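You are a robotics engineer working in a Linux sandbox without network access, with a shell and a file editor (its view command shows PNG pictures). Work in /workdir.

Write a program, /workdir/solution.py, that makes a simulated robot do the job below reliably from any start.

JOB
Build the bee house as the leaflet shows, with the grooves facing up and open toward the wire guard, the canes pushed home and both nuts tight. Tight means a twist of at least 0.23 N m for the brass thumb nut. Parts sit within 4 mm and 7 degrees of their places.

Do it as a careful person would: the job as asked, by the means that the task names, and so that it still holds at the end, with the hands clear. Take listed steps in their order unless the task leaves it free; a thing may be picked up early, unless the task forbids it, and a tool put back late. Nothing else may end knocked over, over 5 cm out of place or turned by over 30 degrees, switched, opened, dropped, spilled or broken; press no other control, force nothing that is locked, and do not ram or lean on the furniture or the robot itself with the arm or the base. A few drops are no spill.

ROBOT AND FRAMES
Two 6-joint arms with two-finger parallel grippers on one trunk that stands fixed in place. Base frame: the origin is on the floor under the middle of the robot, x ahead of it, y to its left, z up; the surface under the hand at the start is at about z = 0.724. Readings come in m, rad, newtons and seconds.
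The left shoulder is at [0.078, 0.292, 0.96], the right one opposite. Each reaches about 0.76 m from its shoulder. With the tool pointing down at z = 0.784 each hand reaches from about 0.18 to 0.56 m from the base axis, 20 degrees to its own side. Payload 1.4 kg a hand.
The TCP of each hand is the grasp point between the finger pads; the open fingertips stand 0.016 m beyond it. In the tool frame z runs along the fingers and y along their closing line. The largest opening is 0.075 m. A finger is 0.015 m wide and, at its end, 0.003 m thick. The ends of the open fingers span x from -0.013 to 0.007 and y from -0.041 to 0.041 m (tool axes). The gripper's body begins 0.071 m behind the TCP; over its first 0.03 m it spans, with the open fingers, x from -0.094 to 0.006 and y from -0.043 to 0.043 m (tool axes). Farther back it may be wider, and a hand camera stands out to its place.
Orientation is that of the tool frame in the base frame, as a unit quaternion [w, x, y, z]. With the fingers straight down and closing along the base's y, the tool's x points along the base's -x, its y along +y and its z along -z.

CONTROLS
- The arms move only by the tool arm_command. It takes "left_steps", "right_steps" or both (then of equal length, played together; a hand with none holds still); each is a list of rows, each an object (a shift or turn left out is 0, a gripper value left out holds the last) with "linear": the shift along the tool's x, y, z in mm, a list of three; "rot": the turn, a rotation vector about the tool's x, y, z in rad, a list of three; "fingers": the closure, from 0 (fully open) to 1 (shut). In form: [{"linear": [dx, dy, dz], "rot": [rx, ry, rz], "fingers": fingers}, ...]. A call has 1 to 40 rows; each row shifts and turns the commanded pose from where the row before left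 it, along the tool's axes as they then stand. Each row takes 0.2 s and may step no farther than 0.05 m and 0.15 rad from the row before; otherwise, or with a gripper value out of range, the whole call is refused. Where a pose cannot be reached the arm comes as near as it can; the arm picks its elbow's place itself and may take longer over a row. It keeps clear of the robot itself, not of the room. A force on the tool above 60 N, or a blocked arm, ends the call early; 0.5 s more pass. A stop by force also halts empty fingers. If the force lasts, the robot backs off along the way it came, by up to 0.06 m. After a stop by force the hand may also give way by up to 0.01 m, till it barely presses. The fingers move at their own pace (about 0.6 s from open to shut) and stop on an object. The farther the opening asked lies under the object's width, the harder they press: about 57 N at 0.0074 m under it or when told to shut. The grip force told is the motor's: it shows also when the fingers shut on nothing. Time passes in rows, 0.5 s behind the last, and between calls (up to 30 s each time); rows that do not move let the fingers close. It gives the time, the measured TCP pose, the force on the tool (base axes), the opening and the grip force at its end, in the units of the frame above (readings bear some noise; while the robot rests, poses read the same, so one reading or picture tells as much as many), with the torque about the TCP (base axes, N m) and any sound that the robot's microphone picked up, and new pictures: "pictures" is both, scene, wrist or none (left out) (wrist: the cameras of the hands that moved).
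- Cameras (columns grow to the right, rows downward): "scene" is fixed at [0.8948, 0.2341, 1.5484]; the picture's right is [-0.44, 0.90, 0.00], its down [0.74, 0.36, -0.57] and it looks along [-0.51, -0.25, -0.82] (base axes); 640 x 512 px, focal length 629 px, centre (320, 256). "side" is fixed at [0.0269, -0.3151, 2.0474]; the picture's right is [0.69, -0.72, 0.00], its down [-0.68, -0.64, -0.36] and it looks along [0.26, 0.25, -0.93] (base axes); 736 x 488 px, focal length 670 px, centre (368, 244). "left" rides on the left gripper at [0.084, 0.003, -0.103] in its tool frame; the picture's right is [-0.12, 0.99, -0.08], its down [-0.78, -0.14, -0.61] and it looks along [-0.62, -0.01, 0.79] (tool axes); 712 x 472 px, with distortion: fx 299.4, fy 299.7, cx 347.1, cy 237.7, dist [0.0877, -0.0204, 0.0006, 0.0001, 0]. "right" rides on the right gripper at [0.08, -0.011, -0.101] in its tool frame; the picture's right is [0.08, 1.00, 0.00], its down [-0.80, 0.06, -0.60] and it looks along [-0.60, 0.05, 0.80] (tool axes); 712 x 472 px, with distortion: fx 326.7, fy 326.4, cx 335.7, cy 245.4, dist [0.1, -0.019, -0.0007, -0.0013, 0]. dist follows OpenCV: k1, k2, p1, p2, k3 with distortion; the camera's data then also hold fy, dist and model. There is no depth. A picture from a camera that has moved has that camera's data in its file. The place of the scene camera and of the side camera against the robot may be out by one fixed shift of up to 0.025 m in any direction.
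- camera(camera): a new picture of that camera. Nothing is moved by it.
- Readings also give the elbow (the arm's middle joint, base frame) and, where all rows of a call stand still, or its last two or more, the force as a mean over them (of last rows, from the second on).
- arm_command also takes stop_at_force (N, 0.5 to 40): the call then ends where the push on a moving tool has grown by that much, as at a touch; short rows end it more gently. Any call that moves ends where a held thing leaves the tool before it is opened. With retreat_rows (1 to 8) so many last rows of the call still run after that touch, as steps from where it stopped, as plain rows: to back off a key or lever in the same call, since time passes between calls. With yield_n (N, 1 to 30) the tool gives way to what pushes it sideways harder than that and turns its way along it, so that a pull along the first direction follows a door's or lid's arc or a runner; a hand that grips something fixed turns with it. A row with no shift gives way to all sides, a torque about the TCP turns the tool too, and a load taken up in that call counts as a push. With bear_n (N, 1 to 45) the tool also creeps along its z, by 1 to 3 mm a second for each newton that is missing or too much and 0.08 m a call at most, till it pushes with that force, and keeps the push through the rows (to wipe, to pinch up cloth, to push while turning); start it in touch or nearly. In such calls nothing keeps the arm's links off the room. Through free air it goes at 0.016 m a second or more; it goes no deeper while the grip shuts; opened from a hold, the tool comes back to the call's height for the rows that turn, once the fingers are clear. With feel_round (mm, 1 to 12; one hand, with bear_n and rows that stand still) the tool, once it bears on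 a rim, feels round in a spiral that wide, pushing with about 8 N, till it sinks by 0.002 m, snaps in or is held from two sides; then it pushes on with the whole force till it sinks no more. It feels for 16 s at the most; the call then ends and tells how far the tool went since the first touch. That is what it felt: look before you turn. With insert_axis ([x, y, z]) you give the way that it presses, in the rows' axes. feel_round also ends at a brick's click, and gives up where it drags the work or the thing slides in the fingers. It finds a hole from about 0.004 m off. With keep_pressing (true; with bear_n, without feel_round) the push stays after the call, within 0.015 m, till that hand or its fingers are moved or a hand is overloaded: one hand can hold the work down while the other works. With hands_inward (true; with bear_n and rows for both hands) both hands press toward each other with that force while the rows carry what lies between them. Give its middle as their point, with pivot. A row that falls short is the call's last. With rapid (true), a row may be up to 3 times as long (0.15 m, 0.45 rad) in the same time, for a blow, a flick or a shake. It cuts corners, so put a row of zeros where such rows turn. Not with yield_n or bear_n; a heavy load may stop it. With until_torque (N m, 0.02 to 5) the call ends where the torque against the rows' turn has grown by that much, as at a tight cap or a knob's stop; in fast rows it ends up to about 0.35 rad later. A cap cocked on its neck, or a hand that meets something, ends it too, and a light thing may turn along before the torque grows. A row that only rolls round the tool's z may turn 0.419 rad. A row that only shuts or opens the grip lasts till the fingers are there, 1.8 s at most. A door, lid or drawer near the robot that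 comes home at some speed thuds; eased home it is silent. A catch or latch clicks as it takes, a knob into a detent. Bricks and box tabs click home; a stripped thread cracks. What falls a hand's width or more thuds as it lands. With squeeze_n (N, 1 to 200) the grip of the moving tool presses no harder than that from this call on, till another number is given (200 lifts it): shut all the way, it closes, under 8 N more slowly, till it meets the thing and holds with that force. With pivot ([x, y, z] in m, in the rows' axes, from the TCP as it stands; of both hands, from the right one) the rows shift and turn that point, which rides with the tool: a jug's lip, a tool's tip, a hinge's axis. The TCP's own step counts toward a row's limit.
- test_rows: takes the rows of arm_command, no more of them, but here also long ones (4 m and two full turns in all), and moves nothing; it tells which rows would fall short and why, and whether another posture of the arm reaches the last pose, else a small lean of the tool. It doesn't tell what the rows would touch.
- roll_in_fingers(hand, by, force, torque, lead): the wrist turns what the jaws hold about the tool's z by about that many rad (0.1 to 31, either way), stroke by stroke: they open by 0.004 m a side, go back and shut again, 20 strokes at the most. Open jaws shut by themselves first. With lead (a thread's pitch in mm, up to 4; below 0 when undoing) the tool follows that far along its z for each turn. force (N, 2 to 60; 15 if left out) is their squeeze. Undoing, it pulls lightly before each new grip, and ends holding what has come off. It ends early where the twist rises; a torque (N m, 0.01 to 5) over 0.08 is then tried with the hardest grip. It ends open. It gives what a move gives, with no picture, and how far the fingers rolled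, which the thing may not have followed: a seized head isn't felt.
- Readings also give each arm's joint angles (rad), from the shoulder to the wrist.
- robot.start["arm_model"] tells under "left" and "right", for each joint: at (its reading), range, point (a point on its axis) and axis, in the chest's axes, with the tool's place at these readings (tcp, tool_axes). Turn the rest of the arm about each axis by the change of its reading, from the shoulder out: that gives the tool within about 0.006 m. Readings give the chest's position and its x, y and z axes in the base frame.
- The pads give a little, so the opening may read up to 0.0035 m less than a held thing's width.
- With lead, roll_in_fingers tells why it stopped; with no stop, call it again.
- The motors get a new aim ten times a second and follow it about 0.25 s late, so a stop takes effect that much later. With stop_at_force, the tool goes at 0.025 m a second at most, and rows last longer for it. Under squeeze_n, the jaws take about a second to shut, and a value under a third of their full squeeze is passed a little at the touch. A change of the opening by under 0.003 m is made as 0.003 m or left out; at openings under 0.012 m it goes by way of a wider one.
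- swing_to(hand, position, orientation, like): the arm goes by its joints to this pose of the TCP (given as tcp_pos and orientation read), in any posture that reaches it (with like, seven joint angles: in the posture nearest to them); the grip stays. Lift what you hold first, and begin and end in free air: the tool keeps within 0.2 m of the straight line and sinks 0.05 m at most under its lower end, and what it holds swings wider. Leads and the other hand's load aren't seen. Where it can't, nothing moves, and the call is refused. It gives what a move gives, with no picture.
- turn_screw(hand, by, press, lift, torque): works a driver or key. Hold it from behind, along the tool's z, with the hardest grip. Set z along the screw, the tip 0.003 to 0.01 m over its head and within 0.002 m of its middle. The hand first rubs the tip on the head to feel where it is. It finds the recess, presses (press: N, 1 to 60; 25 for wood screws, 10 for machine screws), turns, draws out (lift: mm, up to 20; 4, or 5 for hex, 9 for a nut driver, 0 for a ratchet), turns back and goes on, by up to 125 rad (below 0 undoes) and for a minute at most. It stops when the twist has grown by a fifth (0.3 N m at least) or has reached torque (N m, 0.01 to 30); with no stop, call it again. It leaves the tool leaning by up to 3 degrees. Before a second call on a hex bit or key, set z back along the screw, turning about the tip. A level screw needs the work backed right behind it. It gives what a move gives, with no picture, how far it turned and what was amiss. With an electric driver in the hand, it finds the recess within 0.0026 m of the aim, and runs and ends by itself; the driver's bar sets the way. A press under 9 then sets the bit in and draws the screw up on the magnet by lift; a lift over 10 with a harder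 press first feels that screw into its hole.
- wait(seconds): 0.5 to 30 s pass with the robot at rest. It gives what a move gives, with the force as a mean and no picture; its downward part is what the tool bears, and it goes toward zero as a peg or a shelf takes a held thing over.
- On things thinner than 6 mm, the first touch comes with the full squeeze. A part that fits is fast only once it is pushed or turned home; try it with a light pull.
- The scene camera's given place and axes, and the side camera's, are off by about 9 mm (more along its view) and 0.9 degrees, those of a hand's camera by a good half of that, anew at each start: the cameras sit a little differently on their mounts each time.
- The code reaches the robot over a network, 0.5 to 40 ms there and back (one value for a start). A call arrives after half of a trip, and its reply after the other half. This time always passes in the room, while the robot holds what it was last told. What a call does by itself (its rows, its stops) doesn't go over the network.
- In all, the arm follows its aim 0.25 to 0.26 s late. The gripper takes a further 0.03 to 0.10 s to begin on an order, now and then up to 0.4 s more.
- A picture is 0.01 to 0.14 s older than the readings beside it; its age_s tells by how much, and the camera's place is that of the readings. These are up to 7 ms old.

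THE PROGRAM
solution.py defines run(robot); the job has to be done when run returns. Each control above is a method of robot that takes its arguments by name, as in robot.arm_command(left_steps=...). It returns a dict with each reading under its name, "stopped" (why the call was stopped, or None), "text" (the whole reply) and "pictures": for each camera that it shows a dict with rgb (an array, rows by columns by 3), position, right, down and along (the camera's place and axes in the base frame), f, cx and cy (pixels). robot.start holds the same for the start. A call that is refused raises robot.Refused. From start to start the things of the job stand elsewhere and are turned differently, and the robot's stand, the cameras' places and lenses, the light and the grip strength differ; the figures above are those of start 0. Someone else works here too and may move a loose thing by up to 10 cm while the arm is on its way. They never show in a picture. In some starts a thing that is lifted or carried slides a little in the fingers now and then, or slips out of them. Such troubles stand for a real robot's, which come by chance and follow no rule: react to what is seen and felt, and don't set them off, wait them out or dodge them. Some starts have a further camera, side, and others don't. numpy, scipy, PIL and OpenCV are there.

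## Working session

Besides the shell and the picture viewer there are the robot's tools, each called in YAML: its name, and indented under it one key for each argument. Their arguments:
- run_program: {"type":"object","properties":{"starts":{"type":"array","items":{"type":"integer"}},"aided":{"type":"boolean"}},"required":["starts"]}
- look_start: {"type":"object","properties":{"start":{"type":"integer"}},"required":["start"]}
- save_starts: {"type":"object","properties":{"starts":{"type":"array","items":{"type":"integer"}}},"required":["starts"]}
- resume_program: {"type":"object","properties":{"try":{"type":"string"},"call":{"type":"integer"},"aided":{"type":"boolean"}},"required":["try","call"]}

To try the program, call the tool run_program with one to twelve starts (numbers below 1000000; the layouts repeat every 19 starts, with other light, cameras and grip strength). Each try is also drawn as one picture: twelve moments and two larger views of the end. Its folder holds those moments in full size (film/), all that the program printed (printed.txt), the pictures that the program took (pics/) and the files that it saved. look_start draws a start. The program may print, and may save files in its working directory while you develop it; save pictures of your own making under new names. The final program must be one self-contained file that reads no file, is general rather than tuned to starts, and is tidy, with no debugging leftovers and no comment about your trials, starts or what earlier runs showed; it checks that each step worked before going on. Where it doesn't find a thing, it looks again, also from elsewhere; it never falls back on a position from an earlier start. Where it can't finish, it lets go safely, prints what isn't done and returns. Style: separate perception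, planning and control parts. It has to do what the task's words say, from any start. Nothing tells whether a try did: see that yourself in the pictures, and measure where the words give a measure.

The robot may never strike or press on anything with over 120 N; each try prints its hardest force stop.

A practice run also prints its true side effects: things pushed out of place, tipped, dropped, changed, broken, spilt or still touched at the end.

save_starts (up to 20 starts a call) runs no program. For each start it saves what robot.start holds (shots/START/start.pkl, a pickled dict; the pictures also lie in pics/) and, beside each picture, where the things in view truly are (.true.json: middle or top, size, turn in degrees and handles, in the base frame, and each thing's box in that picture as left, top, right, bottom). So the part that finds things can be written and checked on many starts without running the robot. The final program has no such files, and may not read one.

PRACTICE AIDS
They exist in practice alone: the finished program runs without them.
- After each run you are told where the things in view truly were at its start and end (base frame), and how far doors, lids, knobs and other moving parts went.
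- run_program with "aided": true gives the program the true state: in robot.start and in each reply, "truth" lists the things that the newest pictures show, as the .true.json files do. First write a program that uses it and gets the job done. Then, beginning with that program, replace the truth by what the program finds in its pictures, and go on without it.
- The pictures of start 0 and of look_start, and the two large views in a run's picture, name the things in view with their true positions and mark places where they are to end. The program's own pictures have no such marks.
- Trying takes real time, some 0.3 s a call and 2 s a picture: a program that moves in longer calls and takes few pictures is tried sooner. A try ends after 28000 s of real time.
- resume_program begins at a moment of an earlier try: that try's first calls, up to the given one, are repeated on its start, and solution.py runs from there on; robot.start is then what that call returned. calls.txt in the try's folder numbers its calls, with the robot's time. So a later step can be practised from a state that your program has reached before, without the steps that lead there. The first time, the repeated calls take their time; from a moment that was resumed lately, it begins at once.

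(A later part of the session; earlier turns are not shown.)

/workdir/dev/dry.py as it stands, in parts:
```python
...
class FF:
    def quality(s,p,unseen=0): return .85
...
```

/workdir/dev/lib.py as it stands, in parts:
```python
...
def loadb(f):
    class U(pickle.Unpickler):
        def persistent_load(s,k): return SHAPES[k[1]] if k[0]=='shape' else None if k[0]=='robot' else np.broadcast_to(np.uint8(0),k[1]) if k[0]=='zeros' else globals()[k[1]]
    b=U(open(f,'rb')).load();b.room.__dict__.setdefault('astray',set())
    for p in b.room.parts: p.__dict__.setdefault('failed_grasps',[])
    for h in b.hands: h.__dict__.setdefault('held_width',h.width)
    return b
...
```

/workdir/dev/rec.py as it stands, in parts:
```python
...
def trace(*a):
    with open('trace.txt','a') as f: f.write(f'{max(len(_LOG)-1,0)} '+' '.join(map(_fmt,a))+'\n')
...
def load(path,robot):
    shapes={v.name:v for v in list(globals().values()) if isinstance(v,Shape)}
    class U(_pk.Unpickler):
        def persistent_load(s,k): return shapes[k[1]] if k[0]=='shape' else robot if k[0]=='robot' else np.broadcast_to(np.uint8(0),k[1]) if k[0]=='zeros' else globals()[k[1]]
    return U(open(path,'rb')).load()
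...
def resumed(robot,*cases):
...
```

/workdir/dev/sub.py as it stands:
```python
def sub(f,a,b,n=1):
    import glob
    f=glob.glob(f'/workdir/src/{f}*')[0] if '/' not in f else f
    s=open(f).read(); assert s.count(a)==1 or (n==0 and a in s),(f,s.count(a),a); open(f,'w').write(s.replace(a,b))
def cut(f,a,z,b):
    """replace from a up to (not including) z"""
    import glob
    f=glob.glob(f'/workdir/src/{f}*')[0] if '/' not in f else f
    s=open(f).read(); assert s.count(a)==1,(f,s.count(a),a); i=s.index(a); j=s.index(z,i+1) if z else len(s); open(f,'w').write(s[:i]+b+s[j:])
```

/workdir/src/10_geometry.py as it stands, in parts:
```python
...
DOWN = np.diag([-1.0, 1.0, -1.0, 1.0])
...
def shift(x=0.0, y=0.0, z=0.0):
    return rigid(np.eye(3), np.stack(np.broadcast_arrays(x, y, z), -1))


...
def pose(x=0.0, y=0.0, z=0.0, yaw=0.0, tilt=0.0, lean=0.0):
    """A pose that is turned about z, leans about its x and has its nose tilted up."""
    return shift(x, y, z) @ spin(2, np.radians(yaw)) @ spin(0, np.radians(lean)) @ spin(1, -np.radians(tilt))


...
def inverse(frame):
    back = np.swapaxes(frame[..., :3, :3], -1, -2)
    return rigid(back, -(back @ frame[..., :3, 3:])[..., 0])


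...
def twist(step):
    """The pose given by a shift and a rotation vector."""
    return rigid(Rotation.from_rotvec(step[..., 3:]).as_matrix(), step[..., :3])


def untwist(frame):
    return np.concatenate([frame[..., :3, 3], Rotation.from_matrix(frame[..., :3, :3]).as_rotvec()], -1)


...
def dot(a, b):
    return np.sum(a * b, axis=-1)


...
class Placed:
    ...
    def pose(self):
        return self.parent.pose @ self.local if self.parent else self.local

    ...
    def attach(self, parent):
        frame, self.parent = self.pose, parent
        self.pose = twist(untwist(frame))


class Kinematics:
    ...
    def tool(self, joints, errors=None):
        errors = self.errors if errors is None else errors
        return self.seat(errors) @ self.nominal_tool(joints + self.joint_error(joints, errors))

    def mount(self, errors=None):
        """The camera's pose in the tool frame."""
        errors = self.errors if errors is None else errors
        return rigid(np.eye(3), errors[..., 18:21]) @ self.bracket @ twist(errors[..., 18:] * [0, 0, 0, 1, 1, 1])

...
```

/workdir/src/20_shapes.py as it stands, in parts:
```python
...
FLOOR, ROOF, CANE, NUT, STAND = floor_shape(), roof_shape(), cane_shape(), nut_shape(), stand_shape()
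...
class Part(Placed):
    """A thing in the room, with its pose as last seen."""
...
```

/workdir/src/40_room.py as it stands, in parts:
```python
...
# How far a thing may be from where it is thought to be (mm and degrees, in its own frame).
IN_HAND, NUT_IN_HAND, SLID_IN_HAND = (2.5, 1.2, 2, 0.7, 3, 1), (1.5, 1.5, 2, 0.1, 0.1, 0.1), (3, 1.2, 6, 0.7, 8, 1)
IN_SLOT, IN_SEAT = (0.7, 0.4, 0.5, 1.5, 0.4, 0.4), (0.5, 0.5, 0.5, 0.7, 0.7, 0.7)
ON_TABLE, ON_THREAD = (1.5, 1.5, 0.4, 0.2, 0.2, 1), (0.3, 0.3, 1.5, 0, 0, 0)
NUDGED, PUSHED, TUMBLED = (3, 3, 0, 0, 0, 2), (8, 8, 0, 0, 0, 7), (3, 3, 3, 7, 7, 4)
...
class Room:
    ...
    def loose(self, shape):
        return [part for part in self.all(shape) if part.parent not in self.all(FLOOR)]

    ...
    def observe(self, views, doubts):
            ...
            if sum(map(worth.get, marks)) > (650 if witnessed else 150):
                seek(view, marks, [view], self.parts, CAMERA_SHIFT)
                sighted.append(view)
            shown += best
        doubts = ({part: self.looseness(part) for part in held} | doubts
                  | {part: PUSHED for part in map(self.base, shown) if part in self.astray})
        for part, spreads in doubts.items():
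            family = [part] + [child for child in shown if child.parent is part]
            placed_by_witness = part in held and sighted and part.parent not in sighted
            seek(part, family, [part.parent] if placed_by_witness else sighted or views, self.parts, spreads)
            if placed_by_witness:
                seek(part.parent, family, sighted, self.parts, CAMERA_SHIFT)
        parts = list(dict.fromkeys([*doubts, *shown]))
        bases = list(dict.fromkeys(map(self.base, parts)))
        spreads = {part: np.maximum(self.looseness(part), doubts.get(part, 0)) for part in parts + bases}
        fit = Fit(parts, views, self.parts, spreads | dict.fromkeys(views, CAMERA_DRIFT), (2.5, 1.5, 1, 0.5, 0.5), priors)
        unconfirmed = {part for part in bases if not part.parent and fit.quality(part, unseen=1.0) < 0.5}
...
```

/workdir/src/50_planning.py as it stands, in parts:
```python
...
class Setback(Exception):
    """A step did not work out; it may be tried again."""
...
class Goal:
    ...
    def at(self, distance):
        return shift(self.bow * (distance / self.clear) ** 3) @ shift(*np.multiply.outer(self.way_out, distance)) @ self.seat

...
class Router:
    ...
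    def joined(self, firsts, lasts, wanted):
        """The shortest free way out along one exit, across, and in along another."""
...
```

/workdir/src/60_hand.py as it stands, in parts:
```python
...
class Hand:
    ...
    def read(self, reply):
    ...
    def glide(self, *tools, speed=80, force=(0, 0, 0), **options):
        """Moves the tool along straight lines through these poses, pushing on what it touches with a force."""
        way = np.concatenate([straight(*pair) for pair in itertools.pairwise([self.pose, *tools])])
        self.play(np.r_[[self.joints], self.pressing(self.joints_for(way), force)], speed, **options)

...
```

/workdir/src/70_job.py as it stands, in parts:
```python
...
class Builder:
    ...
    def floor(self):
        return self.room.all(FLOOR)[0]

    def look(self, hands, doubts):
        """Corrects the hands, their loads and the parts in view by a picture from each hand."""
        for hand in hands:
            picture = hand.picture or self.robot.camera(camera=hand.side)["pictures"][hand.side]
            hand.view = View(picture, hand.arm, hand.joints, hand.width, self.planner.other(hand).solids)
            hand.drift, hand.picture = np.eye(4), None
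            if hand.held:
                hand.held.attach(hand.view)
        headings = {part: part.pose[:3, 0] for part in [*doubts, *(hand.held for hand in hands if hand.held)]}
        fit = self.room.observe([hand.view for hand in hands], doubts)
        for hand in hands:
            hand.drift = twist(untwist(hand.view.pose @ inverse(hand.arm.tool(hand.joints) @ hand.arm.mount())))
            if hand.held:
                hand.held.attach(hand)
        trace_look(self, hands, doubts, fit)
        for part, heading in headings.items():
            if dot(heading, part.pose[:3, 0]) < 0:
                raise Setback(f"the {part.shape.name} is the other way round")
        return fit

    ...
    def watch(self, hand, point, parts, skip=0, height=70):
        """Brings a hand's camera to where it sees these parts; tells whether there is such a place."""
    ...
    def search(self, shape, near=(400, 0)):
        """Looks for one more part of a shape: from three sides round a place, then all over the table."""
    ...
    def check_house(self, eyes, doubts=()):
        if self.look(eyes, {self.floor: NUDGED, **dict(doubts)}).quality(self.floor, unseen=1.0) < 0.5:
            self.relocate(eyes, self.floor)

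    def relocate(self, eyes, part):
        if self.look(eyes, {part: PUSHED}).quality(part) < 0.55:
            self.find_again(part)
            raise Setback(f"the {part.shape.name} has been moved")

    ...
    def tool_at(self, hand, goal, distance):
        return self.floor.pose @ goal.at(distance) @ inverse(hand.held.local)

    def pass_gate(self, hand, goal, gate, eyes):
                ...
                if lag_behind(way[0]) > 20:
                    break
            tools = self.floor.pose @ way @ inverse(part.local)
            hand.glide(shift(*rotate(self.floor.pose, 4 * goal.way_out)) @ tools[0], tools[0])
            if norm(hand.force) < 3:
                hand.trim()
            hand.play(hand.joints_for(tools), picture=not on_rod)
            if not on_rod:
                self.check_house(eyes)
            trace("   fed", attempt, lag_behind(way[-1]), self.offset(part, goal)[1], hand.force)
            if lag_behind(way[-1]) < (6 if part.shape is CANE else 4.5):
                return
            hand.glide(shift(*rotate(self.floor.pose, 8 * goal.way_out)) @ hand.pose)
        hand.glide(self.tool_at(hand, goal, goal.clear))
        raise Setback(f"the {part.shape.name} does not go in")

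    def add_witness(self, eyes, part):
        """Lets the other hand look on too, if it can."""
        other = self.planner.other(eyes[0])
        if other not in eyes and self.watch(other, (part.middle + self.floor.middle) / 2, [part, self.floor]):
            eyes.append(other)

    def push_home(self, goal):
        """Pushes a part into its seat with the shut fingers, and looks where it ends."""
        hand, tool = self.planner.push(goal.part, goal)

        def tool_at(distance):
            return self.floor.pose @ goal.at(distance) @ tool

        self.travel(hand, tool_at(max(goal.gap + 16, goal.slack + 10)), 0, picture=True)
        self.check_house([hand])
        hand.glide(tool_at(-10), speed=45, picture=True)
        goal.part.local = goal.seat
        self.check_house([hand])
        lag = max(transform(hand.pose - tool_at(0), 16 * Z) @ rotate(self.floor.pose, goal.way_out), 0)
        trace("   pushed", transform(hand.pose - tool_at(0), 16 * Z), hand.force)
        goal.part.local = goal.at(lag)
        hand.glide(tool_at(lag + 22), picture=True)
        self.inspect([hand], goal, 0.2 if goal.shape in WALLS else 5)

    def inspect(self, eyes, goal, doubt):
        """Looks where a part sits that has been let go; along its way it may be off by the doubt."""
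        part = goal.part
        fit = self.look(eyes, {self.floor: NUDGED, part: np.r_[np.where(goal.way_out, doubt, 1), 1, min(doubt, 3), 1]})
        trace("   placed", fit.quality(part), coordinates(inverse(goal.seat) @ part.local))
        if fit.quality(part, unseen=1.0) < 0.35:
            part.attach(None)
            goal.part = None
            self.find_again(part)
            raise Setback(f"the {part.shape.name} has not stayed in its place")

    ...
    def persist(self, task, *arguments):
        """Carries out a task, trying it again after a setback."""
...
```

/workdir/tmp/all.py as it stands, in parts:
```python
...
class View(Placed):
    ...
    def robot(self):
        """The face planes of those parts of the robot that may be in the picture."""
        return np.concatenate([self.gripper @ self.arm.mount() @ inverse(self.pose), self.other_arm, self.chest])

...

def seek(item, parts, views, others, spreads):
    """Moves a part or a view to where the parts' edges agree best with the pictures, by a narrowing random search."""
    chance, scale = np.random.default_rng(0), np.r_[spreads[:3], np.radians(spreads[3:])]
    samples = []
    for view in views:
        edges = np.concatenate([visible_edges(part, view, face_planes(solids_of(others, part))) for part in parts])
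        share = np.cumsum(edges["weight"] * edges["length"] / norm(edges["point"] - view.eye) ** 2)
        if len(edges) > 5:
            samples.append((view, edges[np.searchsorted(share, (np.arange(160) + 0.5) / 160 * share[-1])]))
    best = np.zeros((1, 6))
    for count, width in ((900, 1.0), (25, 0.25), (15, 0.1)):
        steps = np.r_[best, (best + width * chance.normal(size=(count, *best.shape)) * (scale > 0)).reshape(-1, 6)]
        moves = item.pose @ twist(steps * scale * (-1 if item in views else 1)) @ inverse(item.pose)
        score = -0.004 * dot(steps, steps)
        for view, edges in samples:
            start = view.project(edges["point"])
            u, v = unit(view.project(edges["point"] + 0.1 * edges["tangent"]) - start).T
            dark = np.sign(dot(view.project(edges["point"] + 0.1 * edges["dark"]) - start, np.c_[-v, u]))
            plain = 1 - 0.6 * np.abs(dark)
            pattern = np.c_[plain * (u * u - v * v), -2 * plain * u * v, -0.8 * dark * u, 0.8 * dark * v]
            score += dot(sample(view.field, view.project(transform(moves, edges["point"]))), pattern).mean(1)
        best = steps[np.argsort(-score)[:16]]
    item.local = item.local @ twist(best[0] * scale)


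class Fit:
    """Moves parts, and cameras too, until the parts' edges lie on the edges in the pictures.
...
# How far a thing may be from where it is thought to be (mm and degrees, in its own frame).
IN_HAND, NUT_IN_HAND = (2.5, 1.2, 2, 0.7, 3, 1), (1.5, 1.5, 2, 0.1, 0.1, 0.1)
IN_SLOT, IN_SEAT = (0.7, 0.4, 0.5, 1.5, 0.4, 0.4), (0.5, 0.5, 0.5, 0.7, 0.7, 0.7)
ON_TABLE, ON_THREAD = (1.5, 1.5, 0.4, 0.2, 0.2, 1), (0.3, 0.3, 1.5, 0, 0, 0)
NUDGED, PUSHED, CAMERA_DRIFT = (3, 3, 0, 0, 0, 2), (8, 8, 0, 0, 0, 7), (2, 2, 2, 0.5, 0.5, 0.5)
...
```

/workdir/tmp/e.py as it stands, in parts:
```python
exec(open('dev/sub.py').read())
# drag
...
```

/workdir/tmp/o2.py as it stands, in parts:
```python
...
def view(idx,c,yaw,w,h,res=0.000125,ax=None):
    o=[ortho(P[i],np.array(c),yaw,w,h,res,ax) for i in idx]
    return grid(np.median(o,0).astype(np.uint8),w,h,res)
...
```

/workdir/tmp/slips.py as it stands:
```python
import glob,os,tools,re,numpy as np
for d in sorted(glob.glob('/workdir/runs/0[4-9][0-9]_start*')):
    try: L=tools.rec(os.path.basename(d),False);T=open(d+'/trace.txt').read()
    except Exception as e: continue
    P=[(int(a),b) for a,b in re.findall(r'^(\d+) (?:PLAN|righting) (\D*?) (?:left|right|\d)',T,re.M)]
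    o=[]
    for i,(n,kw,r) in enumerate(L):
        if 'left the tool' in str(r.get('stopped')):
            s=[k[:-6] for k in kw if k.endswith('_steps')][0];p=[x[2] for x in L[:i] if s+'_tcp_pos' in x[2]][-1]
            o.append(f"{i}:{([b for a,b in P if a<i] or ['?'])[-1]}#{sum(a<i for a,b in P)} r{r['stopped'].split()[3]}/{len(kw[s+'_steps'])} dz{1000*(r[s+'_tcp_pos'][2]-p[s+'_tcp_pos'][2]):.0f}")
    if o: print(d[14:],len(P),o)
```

View /workdir/tmp/a.png

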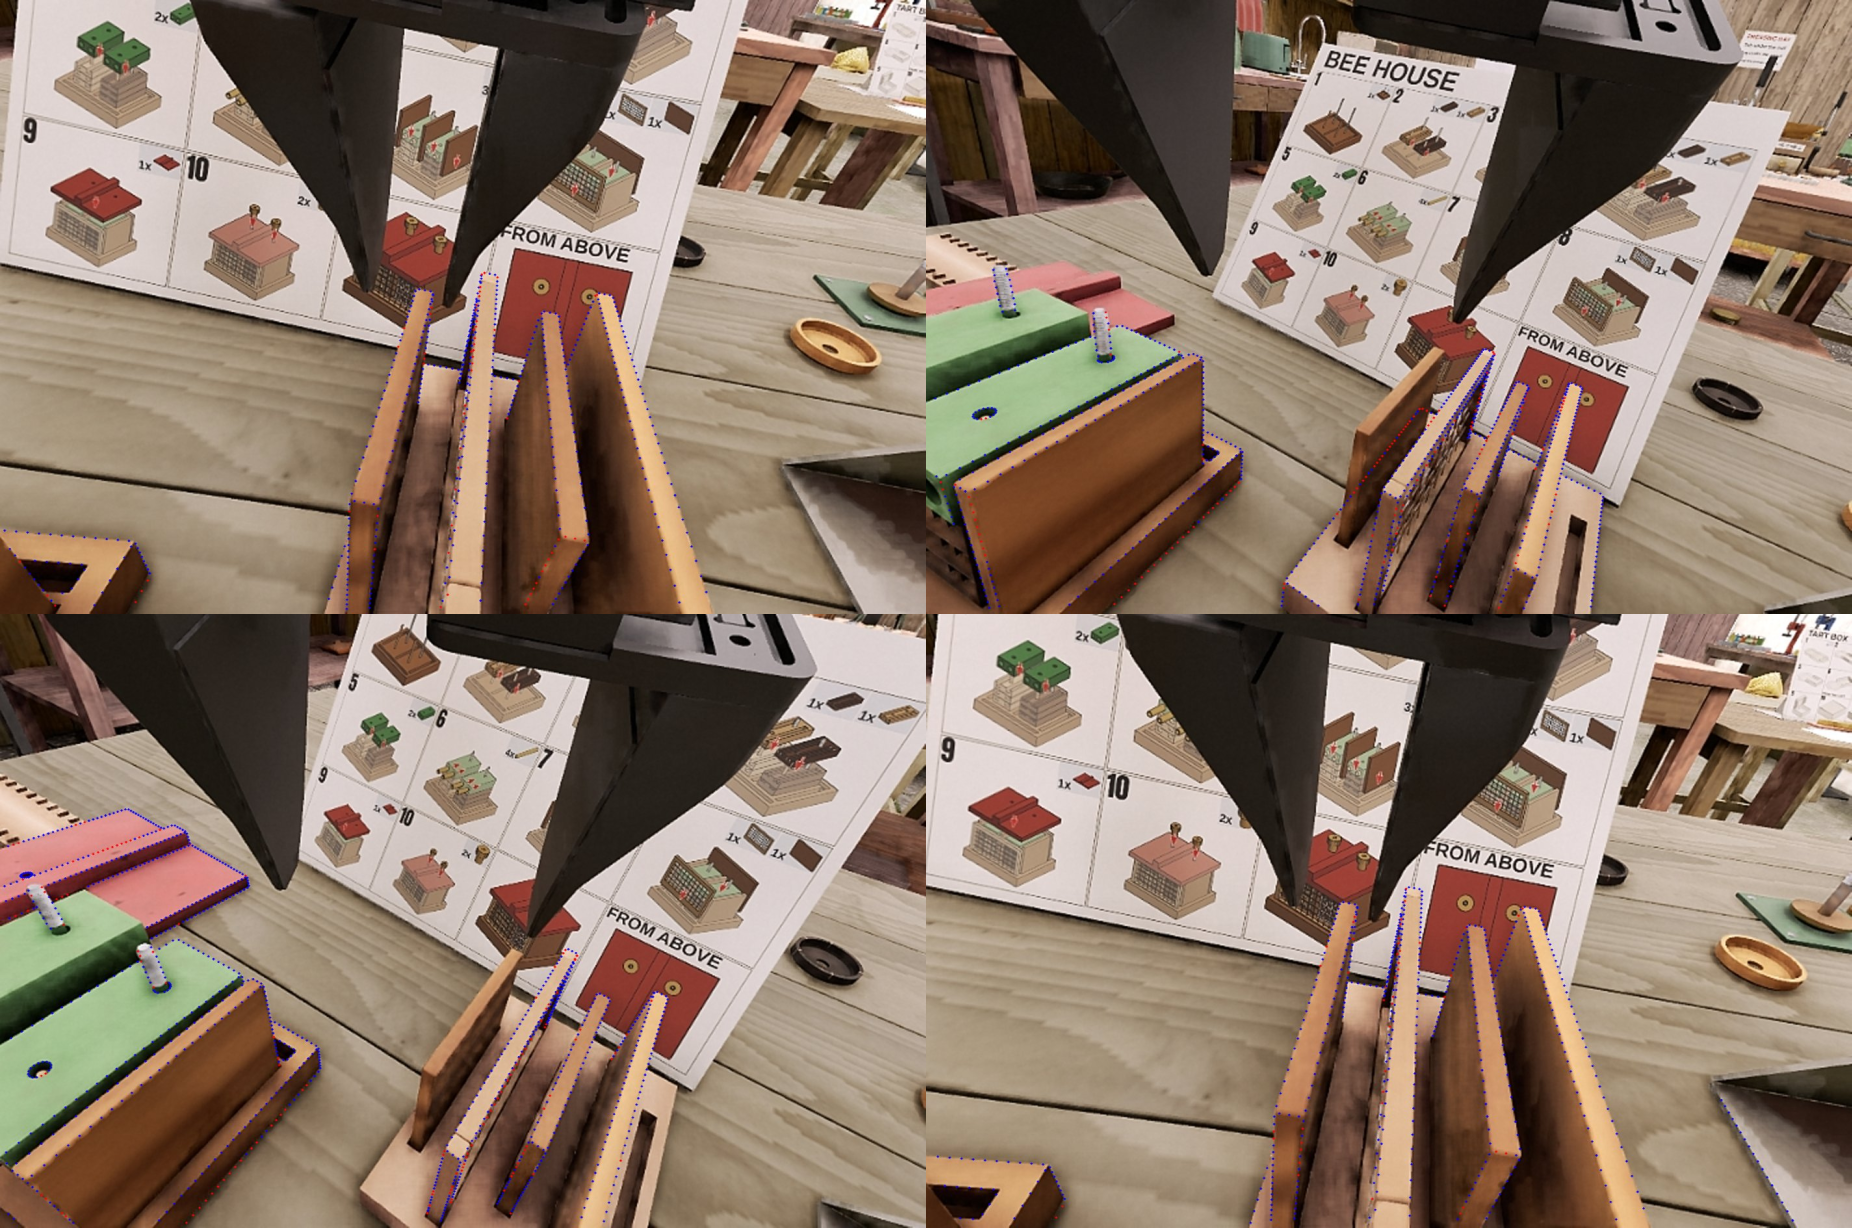

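```bash
cd /workdir && sed -i "s/        if 'left the tool' in str(r.get('stopped')):/        if i and 'left the tool' in str(r.get('stopped')):/" tmp/slips.py; ./py tmp/slips.py; sed -n 40,110p dev/rec.py
```

```text
046_start13 22 ['377:nut#22 r13/13 dz-13']
046_start4 2 ['25:dark tray#2 r6/21 dz75']
046_start6 25 ['138:cane block#13 r5/5 dz36']
047_start18 0 ['105:?#0 r5/9 dz55']
051_start81 27 ['138:cane block#13 r7/17 dz115']
051_start87 36 ['20:dark tray#2 r5/5 dz36']
051_start91 32 ['359:nut#29 r5/5 dz35']
052_start83 28 ['408:nut#28 r19/31 dz-6']
055_start101 23 ['464:nut#23 r25/31 dz-10', '469:nut#23 r15/31 dz-4', '551:nut#23 r27/31 dz-4']
056_start96 26 ['34:dark tray#3 r5/5 dz37']
057_start113 12 ['24:dark tray#2 r5/5 dz36']
059_start133 29 ['59:dark tray#5 r5/5 dz37', '251:short wall#19 r5/9 dz70', '365:nut#27 r5/5 dz35']
    def persistent_id(s,o):
        if isinstance(o,Shape): return ('shape',o.name)
        if isinstance(o,Rec): return ('robot','')
        if isinstance(o,type) and globals().get(o.__name__) is o and o.__module__==Shape.__module__: return ('class',o.__name__)
        if isinstance(o,np.ndarray) and o.size>100000: return ('zeros',o.shape)
def save(b,name=None):
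    with open(f'state{len(_LOG)-1}.pkl','wb') as f: _P(f).dump(b)
def load(path,robot):
    shapes={v.name:v for v in list(globals().values()) if isinstance(v,Shape)}
    class U(_pk.Unpickler):
        def persistent_load(s,k): return shapes[k[1]] if k[0]=='shape' else robot if k[0]=='robot' else np.broadcast_to(np.uint8(0),k[1]) if k[0]=='zeros' else globals()[k[1]]
    return U(open(path,'rb')).load()
def run(robot):
    robot=Rec(robot);t0=_tm.time()
    try: main(robot)
    except Exception: trace(_tb.format_exc(-2));print('CRASH')
    finally: robot.dump();print('real',round(_tm.time()-t0),'in calls',round(robot.spent),'calls',len(_LOG))
def resumed(robot,*cases):
    for run,n in cases:
        b=load(f'/workdir/runs/{run}/state{n}.pkl',robot)
        if all(norm(h.reading[:3,3]-1000*np.array(robot.start[h.side+'_tcp_pos']))<3 for h in b.hands if h.side+'_tcp_pos' in robot.start):
            b.room.__dict__.setdefault('astray',set())
            for p in b.room.parts: p.__dict__.setdefault('failed_grasps',[])
            for h in b.hands: h.__dict__.setdefault('held_width',GRASPS[h.held.shape].width if h.held else 0);h.picture=None
            trace('resumed',run,n);return b
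```

```bash
cd /workdir && cat > tmp/sl2.py <<'E'
import glob,re,numpy as np
f_=lambda s:np.array(s.split(),float)
for f in sorted(glob.glob('runs/0[4-9][0-9]_start*/trace.txt')):
    name=None;o=[]
    for l in open(f):
        m=re.search(r'PLAN (.*?) (left|right) \S+ \[.*?\] \[(.*?)\]',l)
        if m: name=m.group(1);plan=f_(m.group(3))
        m=re.search(r' hover .* grasp \[(.*?)\]',l)
        if m and name:
            g=f_(m.group(1))
            if abs(abs(g[0])-abs(plan[0]))>4.5 or abs(g[4]-plan[2])>2.5: o.append(f'{l.split()[0]}:{name} {plan[0]:.0f}>{g[0]:.0f} z{g[2]:.0f} t{g[4]-plan[2]:.0f}')
            name=None
    if o: print(f[5:-10],o)
E
python3 tmp/sl2.py; sed -n 1,39p dev/rec.py; sed -n 100,125p dev/lib.py; cat tools.py | head -40
```

```text
043_start5 ['59:dark tray -40>-46 z19 t-1', '117:cane block 34>33 z23 t-4']
044_start2 ['327:cane block -22>-34 z32 t-0', '427:cane block -4>-12 z31 t-0']
044_start4 ['215:cane 45>-51 z15 t-1']
050_start61 ['184:cane 45>-49 z4 t4']
056_start109 ['292:wire guard -3>7 z95 t-5']
057_start114 ['166:cane 45>-45 z10 t-3']
057_start117 ['187:cane -45>-48 z11 t-4']
057_start125 ['183:cane 45>-46 z10 t-3']
057_start129 ['77:pale tray 34>-3 z19 t15', '90:dark tray -32>-1 z19 t40']

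import pickle as _pk, time as _tm, os as _os, traceback as _tb
np.set_printoptions(precision=2,suppress=True,linewidth=200)
_LOG=[]
def _fmt(a):
    if isinstance(a,np.ndarray): return '['+' '.join(f'{v:.1f}' if abs(v)>=1 else f'{v:.2f}' for v in a.ravel())+']'
    if isinstance(a,(float,np.floating)): return f'{a:.2f}'
    return str(a)
def trace(*a):
    with open('trace.txt','a') as f: f.write(f'{max(len(_LOG)-1,0)} '+' '.join(map(_fmt,a))+'\n')
def trace_look(b,hands,focus,fit):
    held=[h.held for h in hands if h.held]
    trace('    look',*[x for h in hands for x in (h.side[0],(h.pose-h.arm.tool(h.joints))[:3,3])],*[f"{'*' if p in focus or p in held else ''}{p.shape.name[:2]+p.shape.name[-2:]}:{fit.quality(p):.2f}/{fit.seen[p]:.0f}" for p in fit.parts[:5]])
    for h in hands:
        v=h.view;im=cv2.resize(v.rgb[...,::-1],None,fx=2,fy=2,interpolation=cv2.INTER_CUBIC)
        for p in fit.parts:
            e=visible_edges(p,v,face_planes(solids_of(b.room.parts,p)))
            if not len(e): continue
            px,off,tr,sh=match_edges(e,v,1.5)
            for u,o,t in zip(v.project(e['point'])*2+.5,off,tr): cv2.circle(im,tuple(int(round(a*8)) for a in u),9,(255,0,0) if abs(o)<1 and t>.4 else (0,0,255),-1,cv2.LINE_AA,3)
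        cv2.imwrite(f'o{len(_LOG)-1:04d}_{h.side[0]}.jpg',im[::-1,::-1],[cv2.IMWRITE_JPEG_QUALITY,85])
class Rec:
    def __init__(s,robot):
        s._r=robot;s.start=robot.start;s.Refused=robot.Refused;s.log=_LOG;s.log.append(('start',{},s.strip(robot.start)));s.spent=0
    def strip(s,r):
        if not isinstance(r,dict): return r
        r=dict(r);P={}
        for k,v in (r.get('pictures') or {}).items():
            P[k]={a:b for a,b in v.items() if a!='rgb'};P[k]['file']=f'k{len(s.log):04d}_{k}.jpg'
            cv2.imwrite(P[k]['file'],np.asarray(v['rgb'],np.uint8)[...,::-1],[cv2.IMWRITE_JPEG_QUALITY,96,cv2.IMWRITE_JPEG_SAMPLING_FACTOR,cv2.IMWRITE_JPEG_SAMPLING_FACTOR_444])
        r['pictures']=P
        return r
    def __getattr__(s,name):
        f=getattr(s._r,name)
        def call(**kw):
            t=_tm.time();r=f(**kw);s.spent+=_tm.time()-t;s.log.append((name,kw,s.strip(r)));return r
        return call
    def dump(s): _pk.dump(s.log,open('rec.pkl','wb'))
class _P(_pk.Pickler):
    d=os.path.basename(sorted(glob.glob(f'/workdir/runs/{run}*'))[-1]);L=tools.rec(d,False);P=L[n][2]['pictures'];side=[k for k in P if k in('left','right')][0];p=P[side];p['rgb']=cv2.imread(p['file'])[...,::-1].copy()
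    h=b.hands[side=='right'];h.read([r for _,_,r in L[:n+1] if side+'_tcp_pos' in r][-1])
    return View(p,h.arm,h.joints,h.width)
def rectify(v,frame,xs,ys,res=0.2):
    g=np.mgrid[xs[1]:xs[0]:-res,ys[1]:ys[0]:-res];P=transform(frame,np.dstack([*g,0*g[0]]).reshape(-1,3)).reshape(*g.shape[1:],3)
    im=cv2.remap(v.rgb[...,::-1].copy(),v.project(P).astype(np.float32),None,cv2.INTER_CUBIC)
    for x in range(int(np.ceil(xs[0]/10))*10,xs[1],10): r=int((xs[1]-x)/res);cv2.line(im,(0,r),(8,r),(0,0,255));cv2.putText(im,str(x),(10,r+4),0,.4,(0,0,255));im[r,::6]=(0,0,255)
    for y in range(int(np.ceil(ys[0]/10))*10,ys[1],10): r=int((ys[1]-y)/res);cv2.putText(im,str(y),(r-8,14),0,.4,(0,0,255));im[::6,min(r,im.shape[1]-1)]=(0,0,255)
    return im
def loadb(f):
    class U(pickle.Unpickler):
        def persistent_load(s,k): return SHAPES[k[1]] if k[0]=='shape' else None if k[0]=='robot' else np.broadcast_to(np.uint8(0),k[1]) if k[0]=='zeros' else globals()[k[1]]
    b=U(open(f,'rb')).load();b.room.__dict__.setdefault('astray',set())
    for p in b.room.parts: p.__dict__.setdefault('failed_grasps',[])
    for h in b.hands: h.__dict__.setdefault('held_width',h.width)
    return b
def why(b,hand,tool,width,*left):
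    ob=np.concatenate([b.planner.obstacles(hand.held,*left),b.planner.other(hand).solids]);q=hand.arm.joints(tool);S=arm_solids(hand.arm,q,tool,width,hand.load)
    g=np.array([gaps(S[:,None],x[None]) for x in ob]);i,j=np.unravel_index(g.argmin(),g.shape)
    return f'gap {g.min():.1f} own {j} vs {ob[i].mean(0).round()} margin {hand.arm.margin(q):.2f} q {q}'
import cv2, numpy as np, glob, json, pickle
def montage(files, cols, out, scale=1.0):
    ims=[cv2.imread(f) if isinstance(f,str) else f for f in files]
    ims=[cv2.resize(i,None,fx=scale,fy=scale,interpolation=cv2.INTER_AREA if scale<1 else cv2.INTER_CUBIC) for i in ims]
    h=max(i.shape[0] for i in ims); w=max(i.shape[1] for i in ims)
    rows=(len(ims)+cols-1)//cols
    M=np.zeros((rows*h,cols*w,3),np.uint8)
    for k,i in enumerate(ims):
        M[k//cols*h:k//cols*h+i.shape[0],k%cols*w:k%cols*w+i.shape[1]]=i
    cv2.imwrite(out,M)
def loadpic(f):
    d=json.load(open(f.replace('.png','.json')))
    for k in ('position','right','down','along','dist'):
        if k in d: d[k]=np.array(d[k],float)
    d['rgb']=cv2.imread(f)[...,::-1].copy()
    return d
def Kof(d): return np.array([[d['f'],0,d['cx']],[0,d.get('fy',d['f']),d['cy']],[0,0,1]])
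def rays(d,uv):
    uv=np.array(uv,float).reshape(-1,1,2)
    n=cv2.undistortPointsIter(uv,Kof(d),d.get('dist',np.zeros(5)),None,None,(3,30,1e-9)).reshape(-1,2)
    v=n[:,:1]*d['right']+n[:,1:]*d['down']+d['along']
    return v/np.linalg.norm(v,axis=1)[:,None]
def proj(d,P):
    P=np.array(P,float).reshape(-1,3)-d['position']
    C=np.stack([P@d['right'],P@d['down'],P@d['along']],1)
    return cv2.projectPoints(C,np.zeros(3),np.zeros(3),Kof(d),d.get('dist',np.zeros(5)))[0].reshape(-1,2)
def tri(os,vs):
    A=sum(np.eye(3)-np.outer(v,v) for v in vs); b=sum((np.eye(3)-np.outer(v,v))@o for o,v in zip(os,vs))
    return np.linalg.solve(A,b)
def logpics(run):
    L=pickle.load(open(f'runs/{run}/log.pkl','rb'))
    out=[]
    for e in L:
        p=e['r'].get('pictures',{}).get(e['side'])
        if p is not None: out.append((e,p))
    return out
def lab(rgb,t,flip=True):
    im=rgb[::-1,::-1,::-1].copy() if flip else rgb[...,::-1].copy()
    cv2.putText(im,str(t),(5,25),0,0.8,(0,255,255),2); return im
def rec(run,load=True):
```

```bash
cd /workdir && sed -n 98,100p dev/lib.py | cut -c1-80; cat > tmp/droop.py <<'E'
exec(open('dev/lib.py').read())
import re
f_=lambda s:np.array(s.split(),float)
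for d in sorted(glob.glob('runs/05[0-9]_start*'))[::-1]:
    name=None
    for l in open(d+'/trace.txt'):
        m=re.search(r'^(\d+) PLAN (.*?) (left|right)',l)
        if m: n0,name,side=int(m.group(1)),m.group(2),m.group(3)
        m=re.search(r'^(\d+) +hover .* grasp \[(.*?)\]',l)
        if m and name=='cane' and os.path.exists(f'{d}/state{n0}.pkl'):
            b=loadb(f'{d}/state{n0}.pkl');n=int(m.group(1))
            v=viewat(b,d[5:],n);h=b.hands[side=='right']
            local=inverse(pose(*f_(m.group(2)))@DOWN);o=[]
            for a in range(-12,61,6):
                p=Part(CANE,h.arm.tool(h.joints)@shift(z=9)@pose(tilt=-a)@shift(z=-9)@local)
                fit=Fit([p],[v],[],{p:IN_HAND},(4,3,2,1,.5))
                o.append(fit.found[p]-.4*fit.seen[p])
            o=np.array(o);print(d[5:],n,(o-o[2]).round(0).astype(int),'%.1f'%o[2]) if np.delete(o-o[2],[1,2,3]).max()>-1.5 else print('.',end='')
E
./py tmp/droop.py
```

```text
    return out
def view_at(run,n,b):
    d=os.path.basename(sorted(glob.glob(f'/workdir/runs/{run}*'))[-1]);L=tools.rTraceback (most recent call last):
  File "/workdir/tmp/droop.py", line 12, in <module>
    v=viewat(b,d[5:],n);h=b.hands[side=='right']
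      ^^^^^^
NameError: name 'viewat' is not defined. Did you mean: 'view_at'?
```

```bash
cd /workdir && sed -i 's/viewat(b,d\[5:\],n)/view_at(d[5:],n,b)/' tmp/droop.py; ./py tmp/droop.py
```

```text
...........059_start133 206 [ -3   0   0   0  -1   1   4   1   2   2  -5 -12 -15] 0.9
...................................................055_start101 198 [ -9  -6   0  -1  -1  -5 -15 -17 -14 -17 -17 -19 -18] 12.3
........................050_start67 163 [-13  -1   0   2   4  -6  -5  -6 -12 -12 -13 -13 -20] 7.7
.......
```

```bash
cd /workdir && cat > tmp/ed.py <<'E'
exec(open('dev/sub.py').read())
sub('30','''def seek(item, parts, views, others, spreads):
    """Moves a part or a view to where the parts' edges agree best with the pictures, by a narrowing random search."""
    chance, scale = np.random.default_rng(0), np.r_[spreads[:3], np.radians(spreads[3:])]
    samples = []
''','''def seek(item, parts, views, others, spreads, frame=None):
    """Moves a part or a view to where the parts' edges agree best with the pictures, by a narrowing random search.

    The spreads of the search are taken in the given frame, else in that of the part or view.
    """
    chance, scale = np.random.default_rng(0), np.r_[spreads[:3], np.radians(spreads[3:])]
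    frame, samples = item.pose if frame is None else frame, []
''')
sub('30','''moves = item.pose @ twist(steps * scale * (-1 if item in views else 1)) @ inverse(item.pose)''','''moves = frame @ twist(steps * scale * (-1 if item in views else 1)) @ inverse(frame)''')
sub('30','''    item.local = item.local @ twist(best[0] * scale)
''','''    frame = inverse(item.pose) @ frame
    item.local = item.local @ twist(untwist(frame @ twist(best[0] * scale) @ inverse(frame)))
''')
sub('40','''            placed_by_witness = part in held''','''            if spreads is SLID_IN_HAND:
                pads = part.parent.pose @ inverse(part.parent.arm.mount()) @ shift(z=9)
                seek(part, family, views, self.parts, SWUNG_IN_HAND, pads)
                priors[part] = part.local
            placed_by_witness = part in held''')
sub('40','''IN_HAND, NUT_IN_HAND, SLID_IN_HAND = (2.5, 1.2, 2, 0.7, 3, 1), (1.5, 1.5, 2, 0.1, 0.1, 0.1), (3, 1.2, 6, 0.7, 8, 1)
''','''IN_HAND, NUT_IN_HAND = (2.5, 1.2, 2, 0.7, 3, 1), (1.5, 1.5, 2, 0.1, 0.1, 0.1)
SLID_IN_HAND, SWUNG_IN_HAND = (3, 1.2, 5, 0.7, 5, 1), (2.5, 0, 2.5, 0, 22, 0)
''')
sub('70','''            if dot(heading, part.pose[:3, 0]) < 0:
                raise Setback(f"the {part.shape.name} is the other way round")
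''','''            if dot(heading, part.pose[:3, 0]) < (0.98 if part.parent in hands else 0):
                raise Setback(f"the {part.shape.name} is turned otherwise than planned")
''')
sub('70','''        if self.look(eyes, {self.floor: NUDGED, **dict(doubts)}).quality(self.floor, unseen=1.0) < 0.5:
            self.relocate(eyes, self.floor)
''','''        doubts = {self.floor: NUDGED, **dict(doubts)}
        if (fit := self.look(eyes, doubts)).quality(self.floor, unseen=1.0) >= 0.5:
            return fit
        self.relocate(eyes, self.floor)
        return self.look(eyes, doubts)
''')
sub('70','''        self.check_house([hand])
        hand.glide(tool_at(-10), speed=45, picture=True)''','''        self.inspect([hand], goal, 1)
        hand.glide(tool_at(-10), speed=45, picture=True)''')
sub('70','''self.look(eyes, {self.floor: NUDGED, part: np.r_[np.where''','''self.check_house(eyes, {part: np.r_[np.where''')
sub('70','''if fit.quality(part, unseen=1.0) < 0.35:''','''if fit.found[part] < 0.45 * fit.seen[part] - 5:''')
sub('70','''        self.check_house(eyes)
        trace("   hover"''','''        if self.check_house(eyes).quality(part) < 0.5 and self.add_witness(eyes, part):
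            self.check_house(eyes, {part: SLID_IN_HAND})
        trace("   hover"''')
sub('70','''        """Lets the other hand look on too, if it can."""
        other = self.planner.other(eyes[0])
        if other not in eyes and self.watch(other, (part.middle + self.floor.middle) / 2, [part, self.floor]):
            eyes.append(other)
''','''        """Lets the other hand look on too; tells whether it has joined."""
        other = self.planner.other(eyes[0])
        if joins := other not in eyes and self.watch(other, (part.middle + self.floor.middle) / 2, [part, self.floor]):
            eyes.append(other)
        return joins
''')
E
python3 tmp/ed.py; cat > dev/e15.py <<'E'
def main(robot):
    b=resumed(robot,('059_start133',200));goals=[g for g in b.steps if g][0]
    b.persist(b.advance,goals)
E
./mk e15; sed -n 199,202p runs/059_start133/calls.txt | cut -c1-100
```

```text
2461 solution.py
199 588.6 s arm_command
200 590.4 s arm_command
201 594.7 s arm_command
202 596.6 s arm_command
```

resume_program:
  try: "059_start133"
  call: 200

```text
start 133: the program ran to its end; ended at 670 s after 26 calls; force stops 0; side effects: none; picture: runs/061_start133/film.png
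truly, at the start (base frame, m): bee house floor middle [0.5, -0.059, 0.787], turned -98.0 degrees; pale nest tray middle [0.316, 0.156, 0.732], turned 76.0 degrees; pale nest tray middle [0.326, -0.199, 0.732], turned -89.0 degrees; pale nest tray middle [0.289, -0.282, 0.732], turned 76.0 degrees; dark nest tray middle [0.363, 0.223, 0.732], turned 82.0 degrees; dark nest tray middle [0.292, -0.373, 0.732], turned -112.0 degrees; dark nest tray middle [0.315, -0.006, 0.732], turned 48.0 degrees; cane block middle [0.321, -0.112, 0.736], turned 90.0 degrees; cane block middle [0.325, 0.085, 0.736], turned -110.0 degrees; bamboo cane middle [0.534, 0.351, 0.736], turned -93.0 degrees; bamboo cane middle [0.532, 0.321, 0.736], turned -93.0 degrees; bamboo cane middle [0.53, 0.287, 0.736], turned -93.0 degrees; bamboo cane middle [0.528, 0.255, 0.736], turned -93.0 degrees; short wall middle [0.496, -0.197, 0.775], turned -3.0 degrees; long wall middle [0.491, -0.281, 0.775], turned -3.0 degrees; short wall middle [0.493, -0.253, 0.775], turned -3.0 degrees
truly, at the end (base frame, m): bee house floor middle [0.436, -0.033, 0.787], turned -92.0 degrees; pale nest tray middle [0.441, 0.001, 0.774], turned -92.0 degrees; pale nest tray middle [0.441, 0.002, 0.758], turned -92.0 degrees; pale nest tray middle [0.44, 0.002, 0.79], turned -92.0 degrees; dark nest tray middle [0.438, -0.067, 0.774], turned -92.0 degrees; dark nest tray middle [0.438, -0.067, 0.79], turned -91.0 degrees; dark nest tray middle [0.438, -0.067, 0.758], turned -92.0 degrees; cane block middle [0.441, 0.002, 0.81], turned -91.0 degrees; cane block middle [0.439, -0.067, 0.81], turned -91.0 degrees; bamboo cane middle [0.433, -0.055, 0.809], turned -91.0 degrees; bamboo cane middle [0.435, -0.011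, 0.809], turned -91.0 degrees; bamboo cane middle [0.435, 0.014, 0.809], turned -90.0 degrees; bamboo cane middle [0.432, -0.08, 0.809], turned 89.0 degrees; short wall middle [0.496, -0.197, 0.775], turned -3.0 degrees; long wall middle [0.491, -0.281, 0.775], turned -3.0 degrees; short wall middle [0.493, -0.253, 0.775], turned -3.0 degrees
real 116 in calls 108 calls 27
```

```bash
cd /workdir && ./tr 061 | grep -v "worth\|trim" | cut -c1-170
```

```text
0 resumed 059_start133 200
0 PLAN cane left 4.53 [516.6 248.2 175.6] [45.1 180.0 20.0]
1     look l [-0.57 0.17 0.63] *cane:0.81/83 roof:0.78/360 nuut:0.80/53
2    at grip [1.9 -1.1 0.80]
3    width 10.50
6     look l [0.34 1.3 -0.41] *cane:0.24/35 *flor:0.89/176 roof:0.63/282 wird:0.72/99 loll:0.59/107
8     look l [0.30 1.1 -0.36] r [0.34 0.31 0.11] *cane:0.72/85 *flor:0.87/466 roof:0.64/288 wird:0.80/157 loll:0.61/107
8 SETBACK the cane is turned otherwise than planned
9     look l [-0.14 0.74 -0.22] *cane:0.31/28 flor:0.81/148 cack:0.72/34 wird:0.61/72 wack:0.67/43
12     look l [-1.7 -0.12 -0.95] *cane:0.71/72 flor:0.81/147 cack:0.77/34 cane:0.49/28 wird:0.56/70
12 PLAN cane right 1.97 [297.4 -121.1 -91.2] [45.1 180.0 20.0]
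14     look r [0.25 -0.85 0.08] *cane:0.78/85 flor:0.90/260 cack:0.91/72 wack:0.73/33 cack:0.90/49
15    at grip [-0.09 1.3 0.49]
16    width 10.30
18     look r [-0.06 -0.06 0.54] *cane:0.71/42 *flor:0.91/215 roof:0.80/262 wird:0.77/134 wack:0.81/121
18    hover [0.86 2.6 1.8 -0.09 -0.23 0.05] grasp [-44.3 -0.57 10.2 0.28 20.3 0.39]
20     look r [-0.34 0.67 0.29] *cane:0.76/41 *flor:0.92/270 wird:0.75/143 roof:0.77/249 wack:0.82/125
20    fed 0 2.32 [0.00 0.58 -0.53] [-1.2 0.00 -0.40]
21    release 40 40.63 [0.00 -0.18 -1.2] [-0.50 -1.0 1.2]
23     look r [0.05 -0.12 0.41] *flor:0.90/357 *cane:0.80/50 wird:0.81/171 roof:0.86/268 cack:0.87/104
23    placed 0.80 [-40.7 -0.44 0.23 0.14 -0.63 0.00]
24     look r [0.19 -0.51 1.3] *flor:0.87/350 *cane:0.76/49 cack:0.86/130 cack:0.86/117 roof:0.70/167
24    placed 0.76 [-40.4 -0.78 0.39 0.50 -0.84 0.00]
25     look r [-0.71 0.95 0.88] *flor:0.90/251 cack:0.90/114 cack:0.86/59 daay:0.51/19 roof:0.57/66
25    pushed [0.21 -0.82 -3.6] [-2.1 -1.2 1.1]
26     look r [0.62 -0.89 0.53] *flor:0.88/257 *cane:0.55/25 cack:0.90/126 cack:0.89/93 roof:0.52/81
26    placed 0.55 [1.4 -0.44 -0.27 0.34 0.53 -0.00]
```

```bash
cd /workdir && cat > dev/e16.py <<'E'
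def main(robot):
    b=load('/workdir/runs/059_start133/state200.pkl',robot);goals=[g for g in b.steps if g][0]
    r=robot.wait(seconds=0.5)
    for h in b.hands: h.read(r);h.aim=h.wanted=h.reading;h.picture=None
    c,=b.room.loose(CANE);c.attach(b.floor);c.local=goals[0].at(40.);goals[0].part=c
    b.persist(b.advance,goals)
E
./mk e16
```

```text
2464 solution.py
```

resume_program:
  try: "059_start133"
  call: 224

```text
start 133: the program ran to its end; ended at 732 s after 22 calls; force stops 0; side effects: none; picture: runs/062_start133/film.png
truly, at the start (base frame, m): bee house floor middle [0.5, -0.059, 0.787], turned -98.0 degrees; pale nest tray middle [0.316, 0.156, 0.732], turned 76.0 degrees; pale nest tray middle [0.326, -0.199, 0.732], turned -89.0 degrees; pale nest tray middle [0.289, -0.282, 0.732], turned 76.0 degrees; dark nest tray middle [0.363, 0.223, 0.732], turned 82.0 degrees; dark nest tray middle [0.292, -0.373, 0.732], turned -112.0 degrees; dark nest tray middle [0.315, -0.006, 0.732], turned 48.0 degrees; cane block middle [0.321, -0.112, 0.736], turned 90.0 degrees; cane block middle [0.325, 0.085, 0.736], turned -110.0 degrees; bamboo cane middle [0.534, 0.351, 0.736], turned -93.0 degrees; bamboo cane middle [0.532, 0.321, 0.736], turned -93.0 degrees; bamboo cane middle [0.53, 0.287, 0.736], turned -93.0 degrees; bamboo cane middle [0.528, 0.255, 0.736], turned -93.0 degrees; short wall middle [0.496, -0.197, 0.775], turned -3.0 degrees; long wall middle [0.491, -0.281, 0.775], turned -3.0 degrees; short wall middle [0.493, -0.253, 0.775], turned -3.0 degrees
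truly, at the end (base frame, m): bee house floor middle [0.454, -0.025, 0.787], turned -81.0 degrees; pale nest tray middle [0.453, 0.009, 0.774], turned -81.0 degrees; pale nest tray middle [0.453, 0.009, 0.758], turned -81.0 degrees; pale nest tray middle [0.452, 0.009, 0.79], turned -81.0 degrees; dark nest tray middle [0.464, -0.059, 0.774], turned -80.0 degrees; dark nest tray middle [0.463, -0.059, 0.79], turned -79.0 degrees; dark nest tray middle [0.464, -0.058, 0.758], turned -81.0 degrees; cane block middle [0.453, 0.009, 0.81], turned -80.0 degrees; cane block middle [0.464, -0.059, 0.81], turned -79.0 degrees; bamboo cane middle [0.456, -0.048, 0.809], turned -79.0 degrees; bamboo cane middle [0.449, -0.004, 0.809], turned -80.0 degrees; bamboo cane middle [0.444, 0.02, 0.809], turned -79.0 degrees; bamboo cane middle [0.46, -0.072, 0.809], turned -80.0 degrees; short wall middle [0.496, -0.197, 0.775], turned -3.0 degrees; long wall middle [0.491, -0.281, 0.775], turned -3.0 degrees; short wall middle [0.493, -0.253, 0.775], turned -3.0 degrees
real 128 in calls 114 calls 23
```

```bash
cd /workdir && ./tr $(ls runs | tail -1) | grep -v "worth\|trim" | cut -c1-170 | head -90
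```

```text
3     look r [0.83 0.62 0.61] *flor:0.14/348 *cane:0.18/47 cack:0.09/140 cack:0.12/115 roof:0.67/177
4     look r [0.37 -0.08 1.1] *flor:0.41/354 cack:0.38/140 cack:0.39/119 roof:0.70/148 cane:0.07/49
5     look r [0.15 1.1 1.4] roof:0.87/258 wird:0.74/179 wack:0.84/144 shll:0.88/121 loll:0.78/129
6     look r [0.99 -0.25 1.4] roof:0.85/358 wird:0.79/163 shll:0.85/109 loll:0.76/124 wack:0.80/94
6    candidate 0.72 1868.67 235.82 [442.4 -30.2 727.8 8.7 0.15 0.12]
6    candidate 0.73 1868.66 239.30 [442.3 -30.2 727.8 8.7 0.13 0.12]
6    candidate 0.69 1867.04 239.49 [442.2 -30.2 727.8 8.7 0.11 0.12]
6    candidate 0.73 1868.34 239.27 [442.2 -30.2 727.8 8.7 0.11 0.12]
6 detect fallen floor 239.49 [442.2 -30.2 727.8 8.7 0.11 0.12] 727.79
6 SETBACK the floor has been moved
7     look r [-0.40 0.30 1.2] *flor:0.81/350 *cane:0.15/47 cack:0.87/142 cack:0.89/117 roof:0.74/98
7    placed 0.15 [-39.0 0.46 0.82 -0.08 -0.52 0.00]
8     look r [-0.23 0.24 1.1] flor:0.87/358 wird:0.82/167 shll:0.82/123 cack:0.89/115 cack:0.81/83
9     look r [0.38 -0.12 0.84] flor:0.84/360 roof:0.86/297 wird:0.78/140 cack:0.81/90 cack:0.85/85
9    candidate 0.88 135.36 42.00 [344.4 -88.7 749.1 178.7 -20.4 -11.4]
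9    candidate 0.89 135.38 43.70 [344.1 -88.7 749.4 -2.6 20.1 7.8]
9    candidate 0.89 134.77 43.18 [344.1 -88.6 749.4 -6.3 19.9 -2.4]
9 detect fallen cane 43.70 [344.1 -88.7 749.4 -2.6 20.1 7.8] 727.79
9 SETBACK the cane has not stayed in its place
9 PLAN cane right 5.16 [344.1 -88.7 -2.6] [-10.0 -0.00 0.00]
10     look r [-0.02 1.1 0.49] *cane:0.79/71 flor:0.89/208 wird:0.68/139 wack:0.79/102 shll:0.82/83
11    at grip [0.39 0.00 -1.2]
12    width 10.50
14     look r [0.23 -0.71 0.62] *cane:0.79/53 *flor:0.88/167 wird:0.78/191 shll:0.89/122 wack:0.83/129
14    hover [-1.2 2.1 1.5 -0.58 -0.70 0.20] grasp [-9.8 -0.66 10.8 0.58 0.33 0.05]
16     look r [-1.0 0.51 0.44] *cane:0.77/48 *flor:0.88/220 wird:0.80/193 shll:0.88/123 wack:0.82/125
16    fed 0 2.77 [0.00 0.03 -0.00] [0.50 0.20 0.60]
17    release 62.00 63.72 [0.00 -0.86 0.03] [-1.6 -1.3 0.00]
19     look r [-0.41 0.10 0.07] *flor:0.89/277 *cane:0.81/59 wird:0.80/201 roof:0.87/292 shll:0.87/122
19    placed 0.81 [-63.1 -1.2 0.07 0.18 1.4 -0.01]
20     look r [0.27 0.03 1.0] *flor:0.88/341 *cane:0.81/60 cack:0.86/128 cack:0.88/116 roof:0.78/104
20    placed 0.81 [-63.1 -1.5 -0.40 0.68 1.7 -0.02]
21     look r [-0.64 0.70 0.71] *flor:0.89/253 cack:0.88/113 cack:0.89/57 roof:0.77/63 daay:0.45/15
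21    pushed [0.15 -0.26 -2.1] [-1.6 -1.4 1.3]
22     look r [0.81 -0.60 0.76] *flor:0.87/259 *cane:0.49/24 cack:0.87/126 cack:0.88/93 cane:0.58/23
22    placed 0.49 [1.3 -0.18 -0.09 0.07 0.58 -0.00]
```

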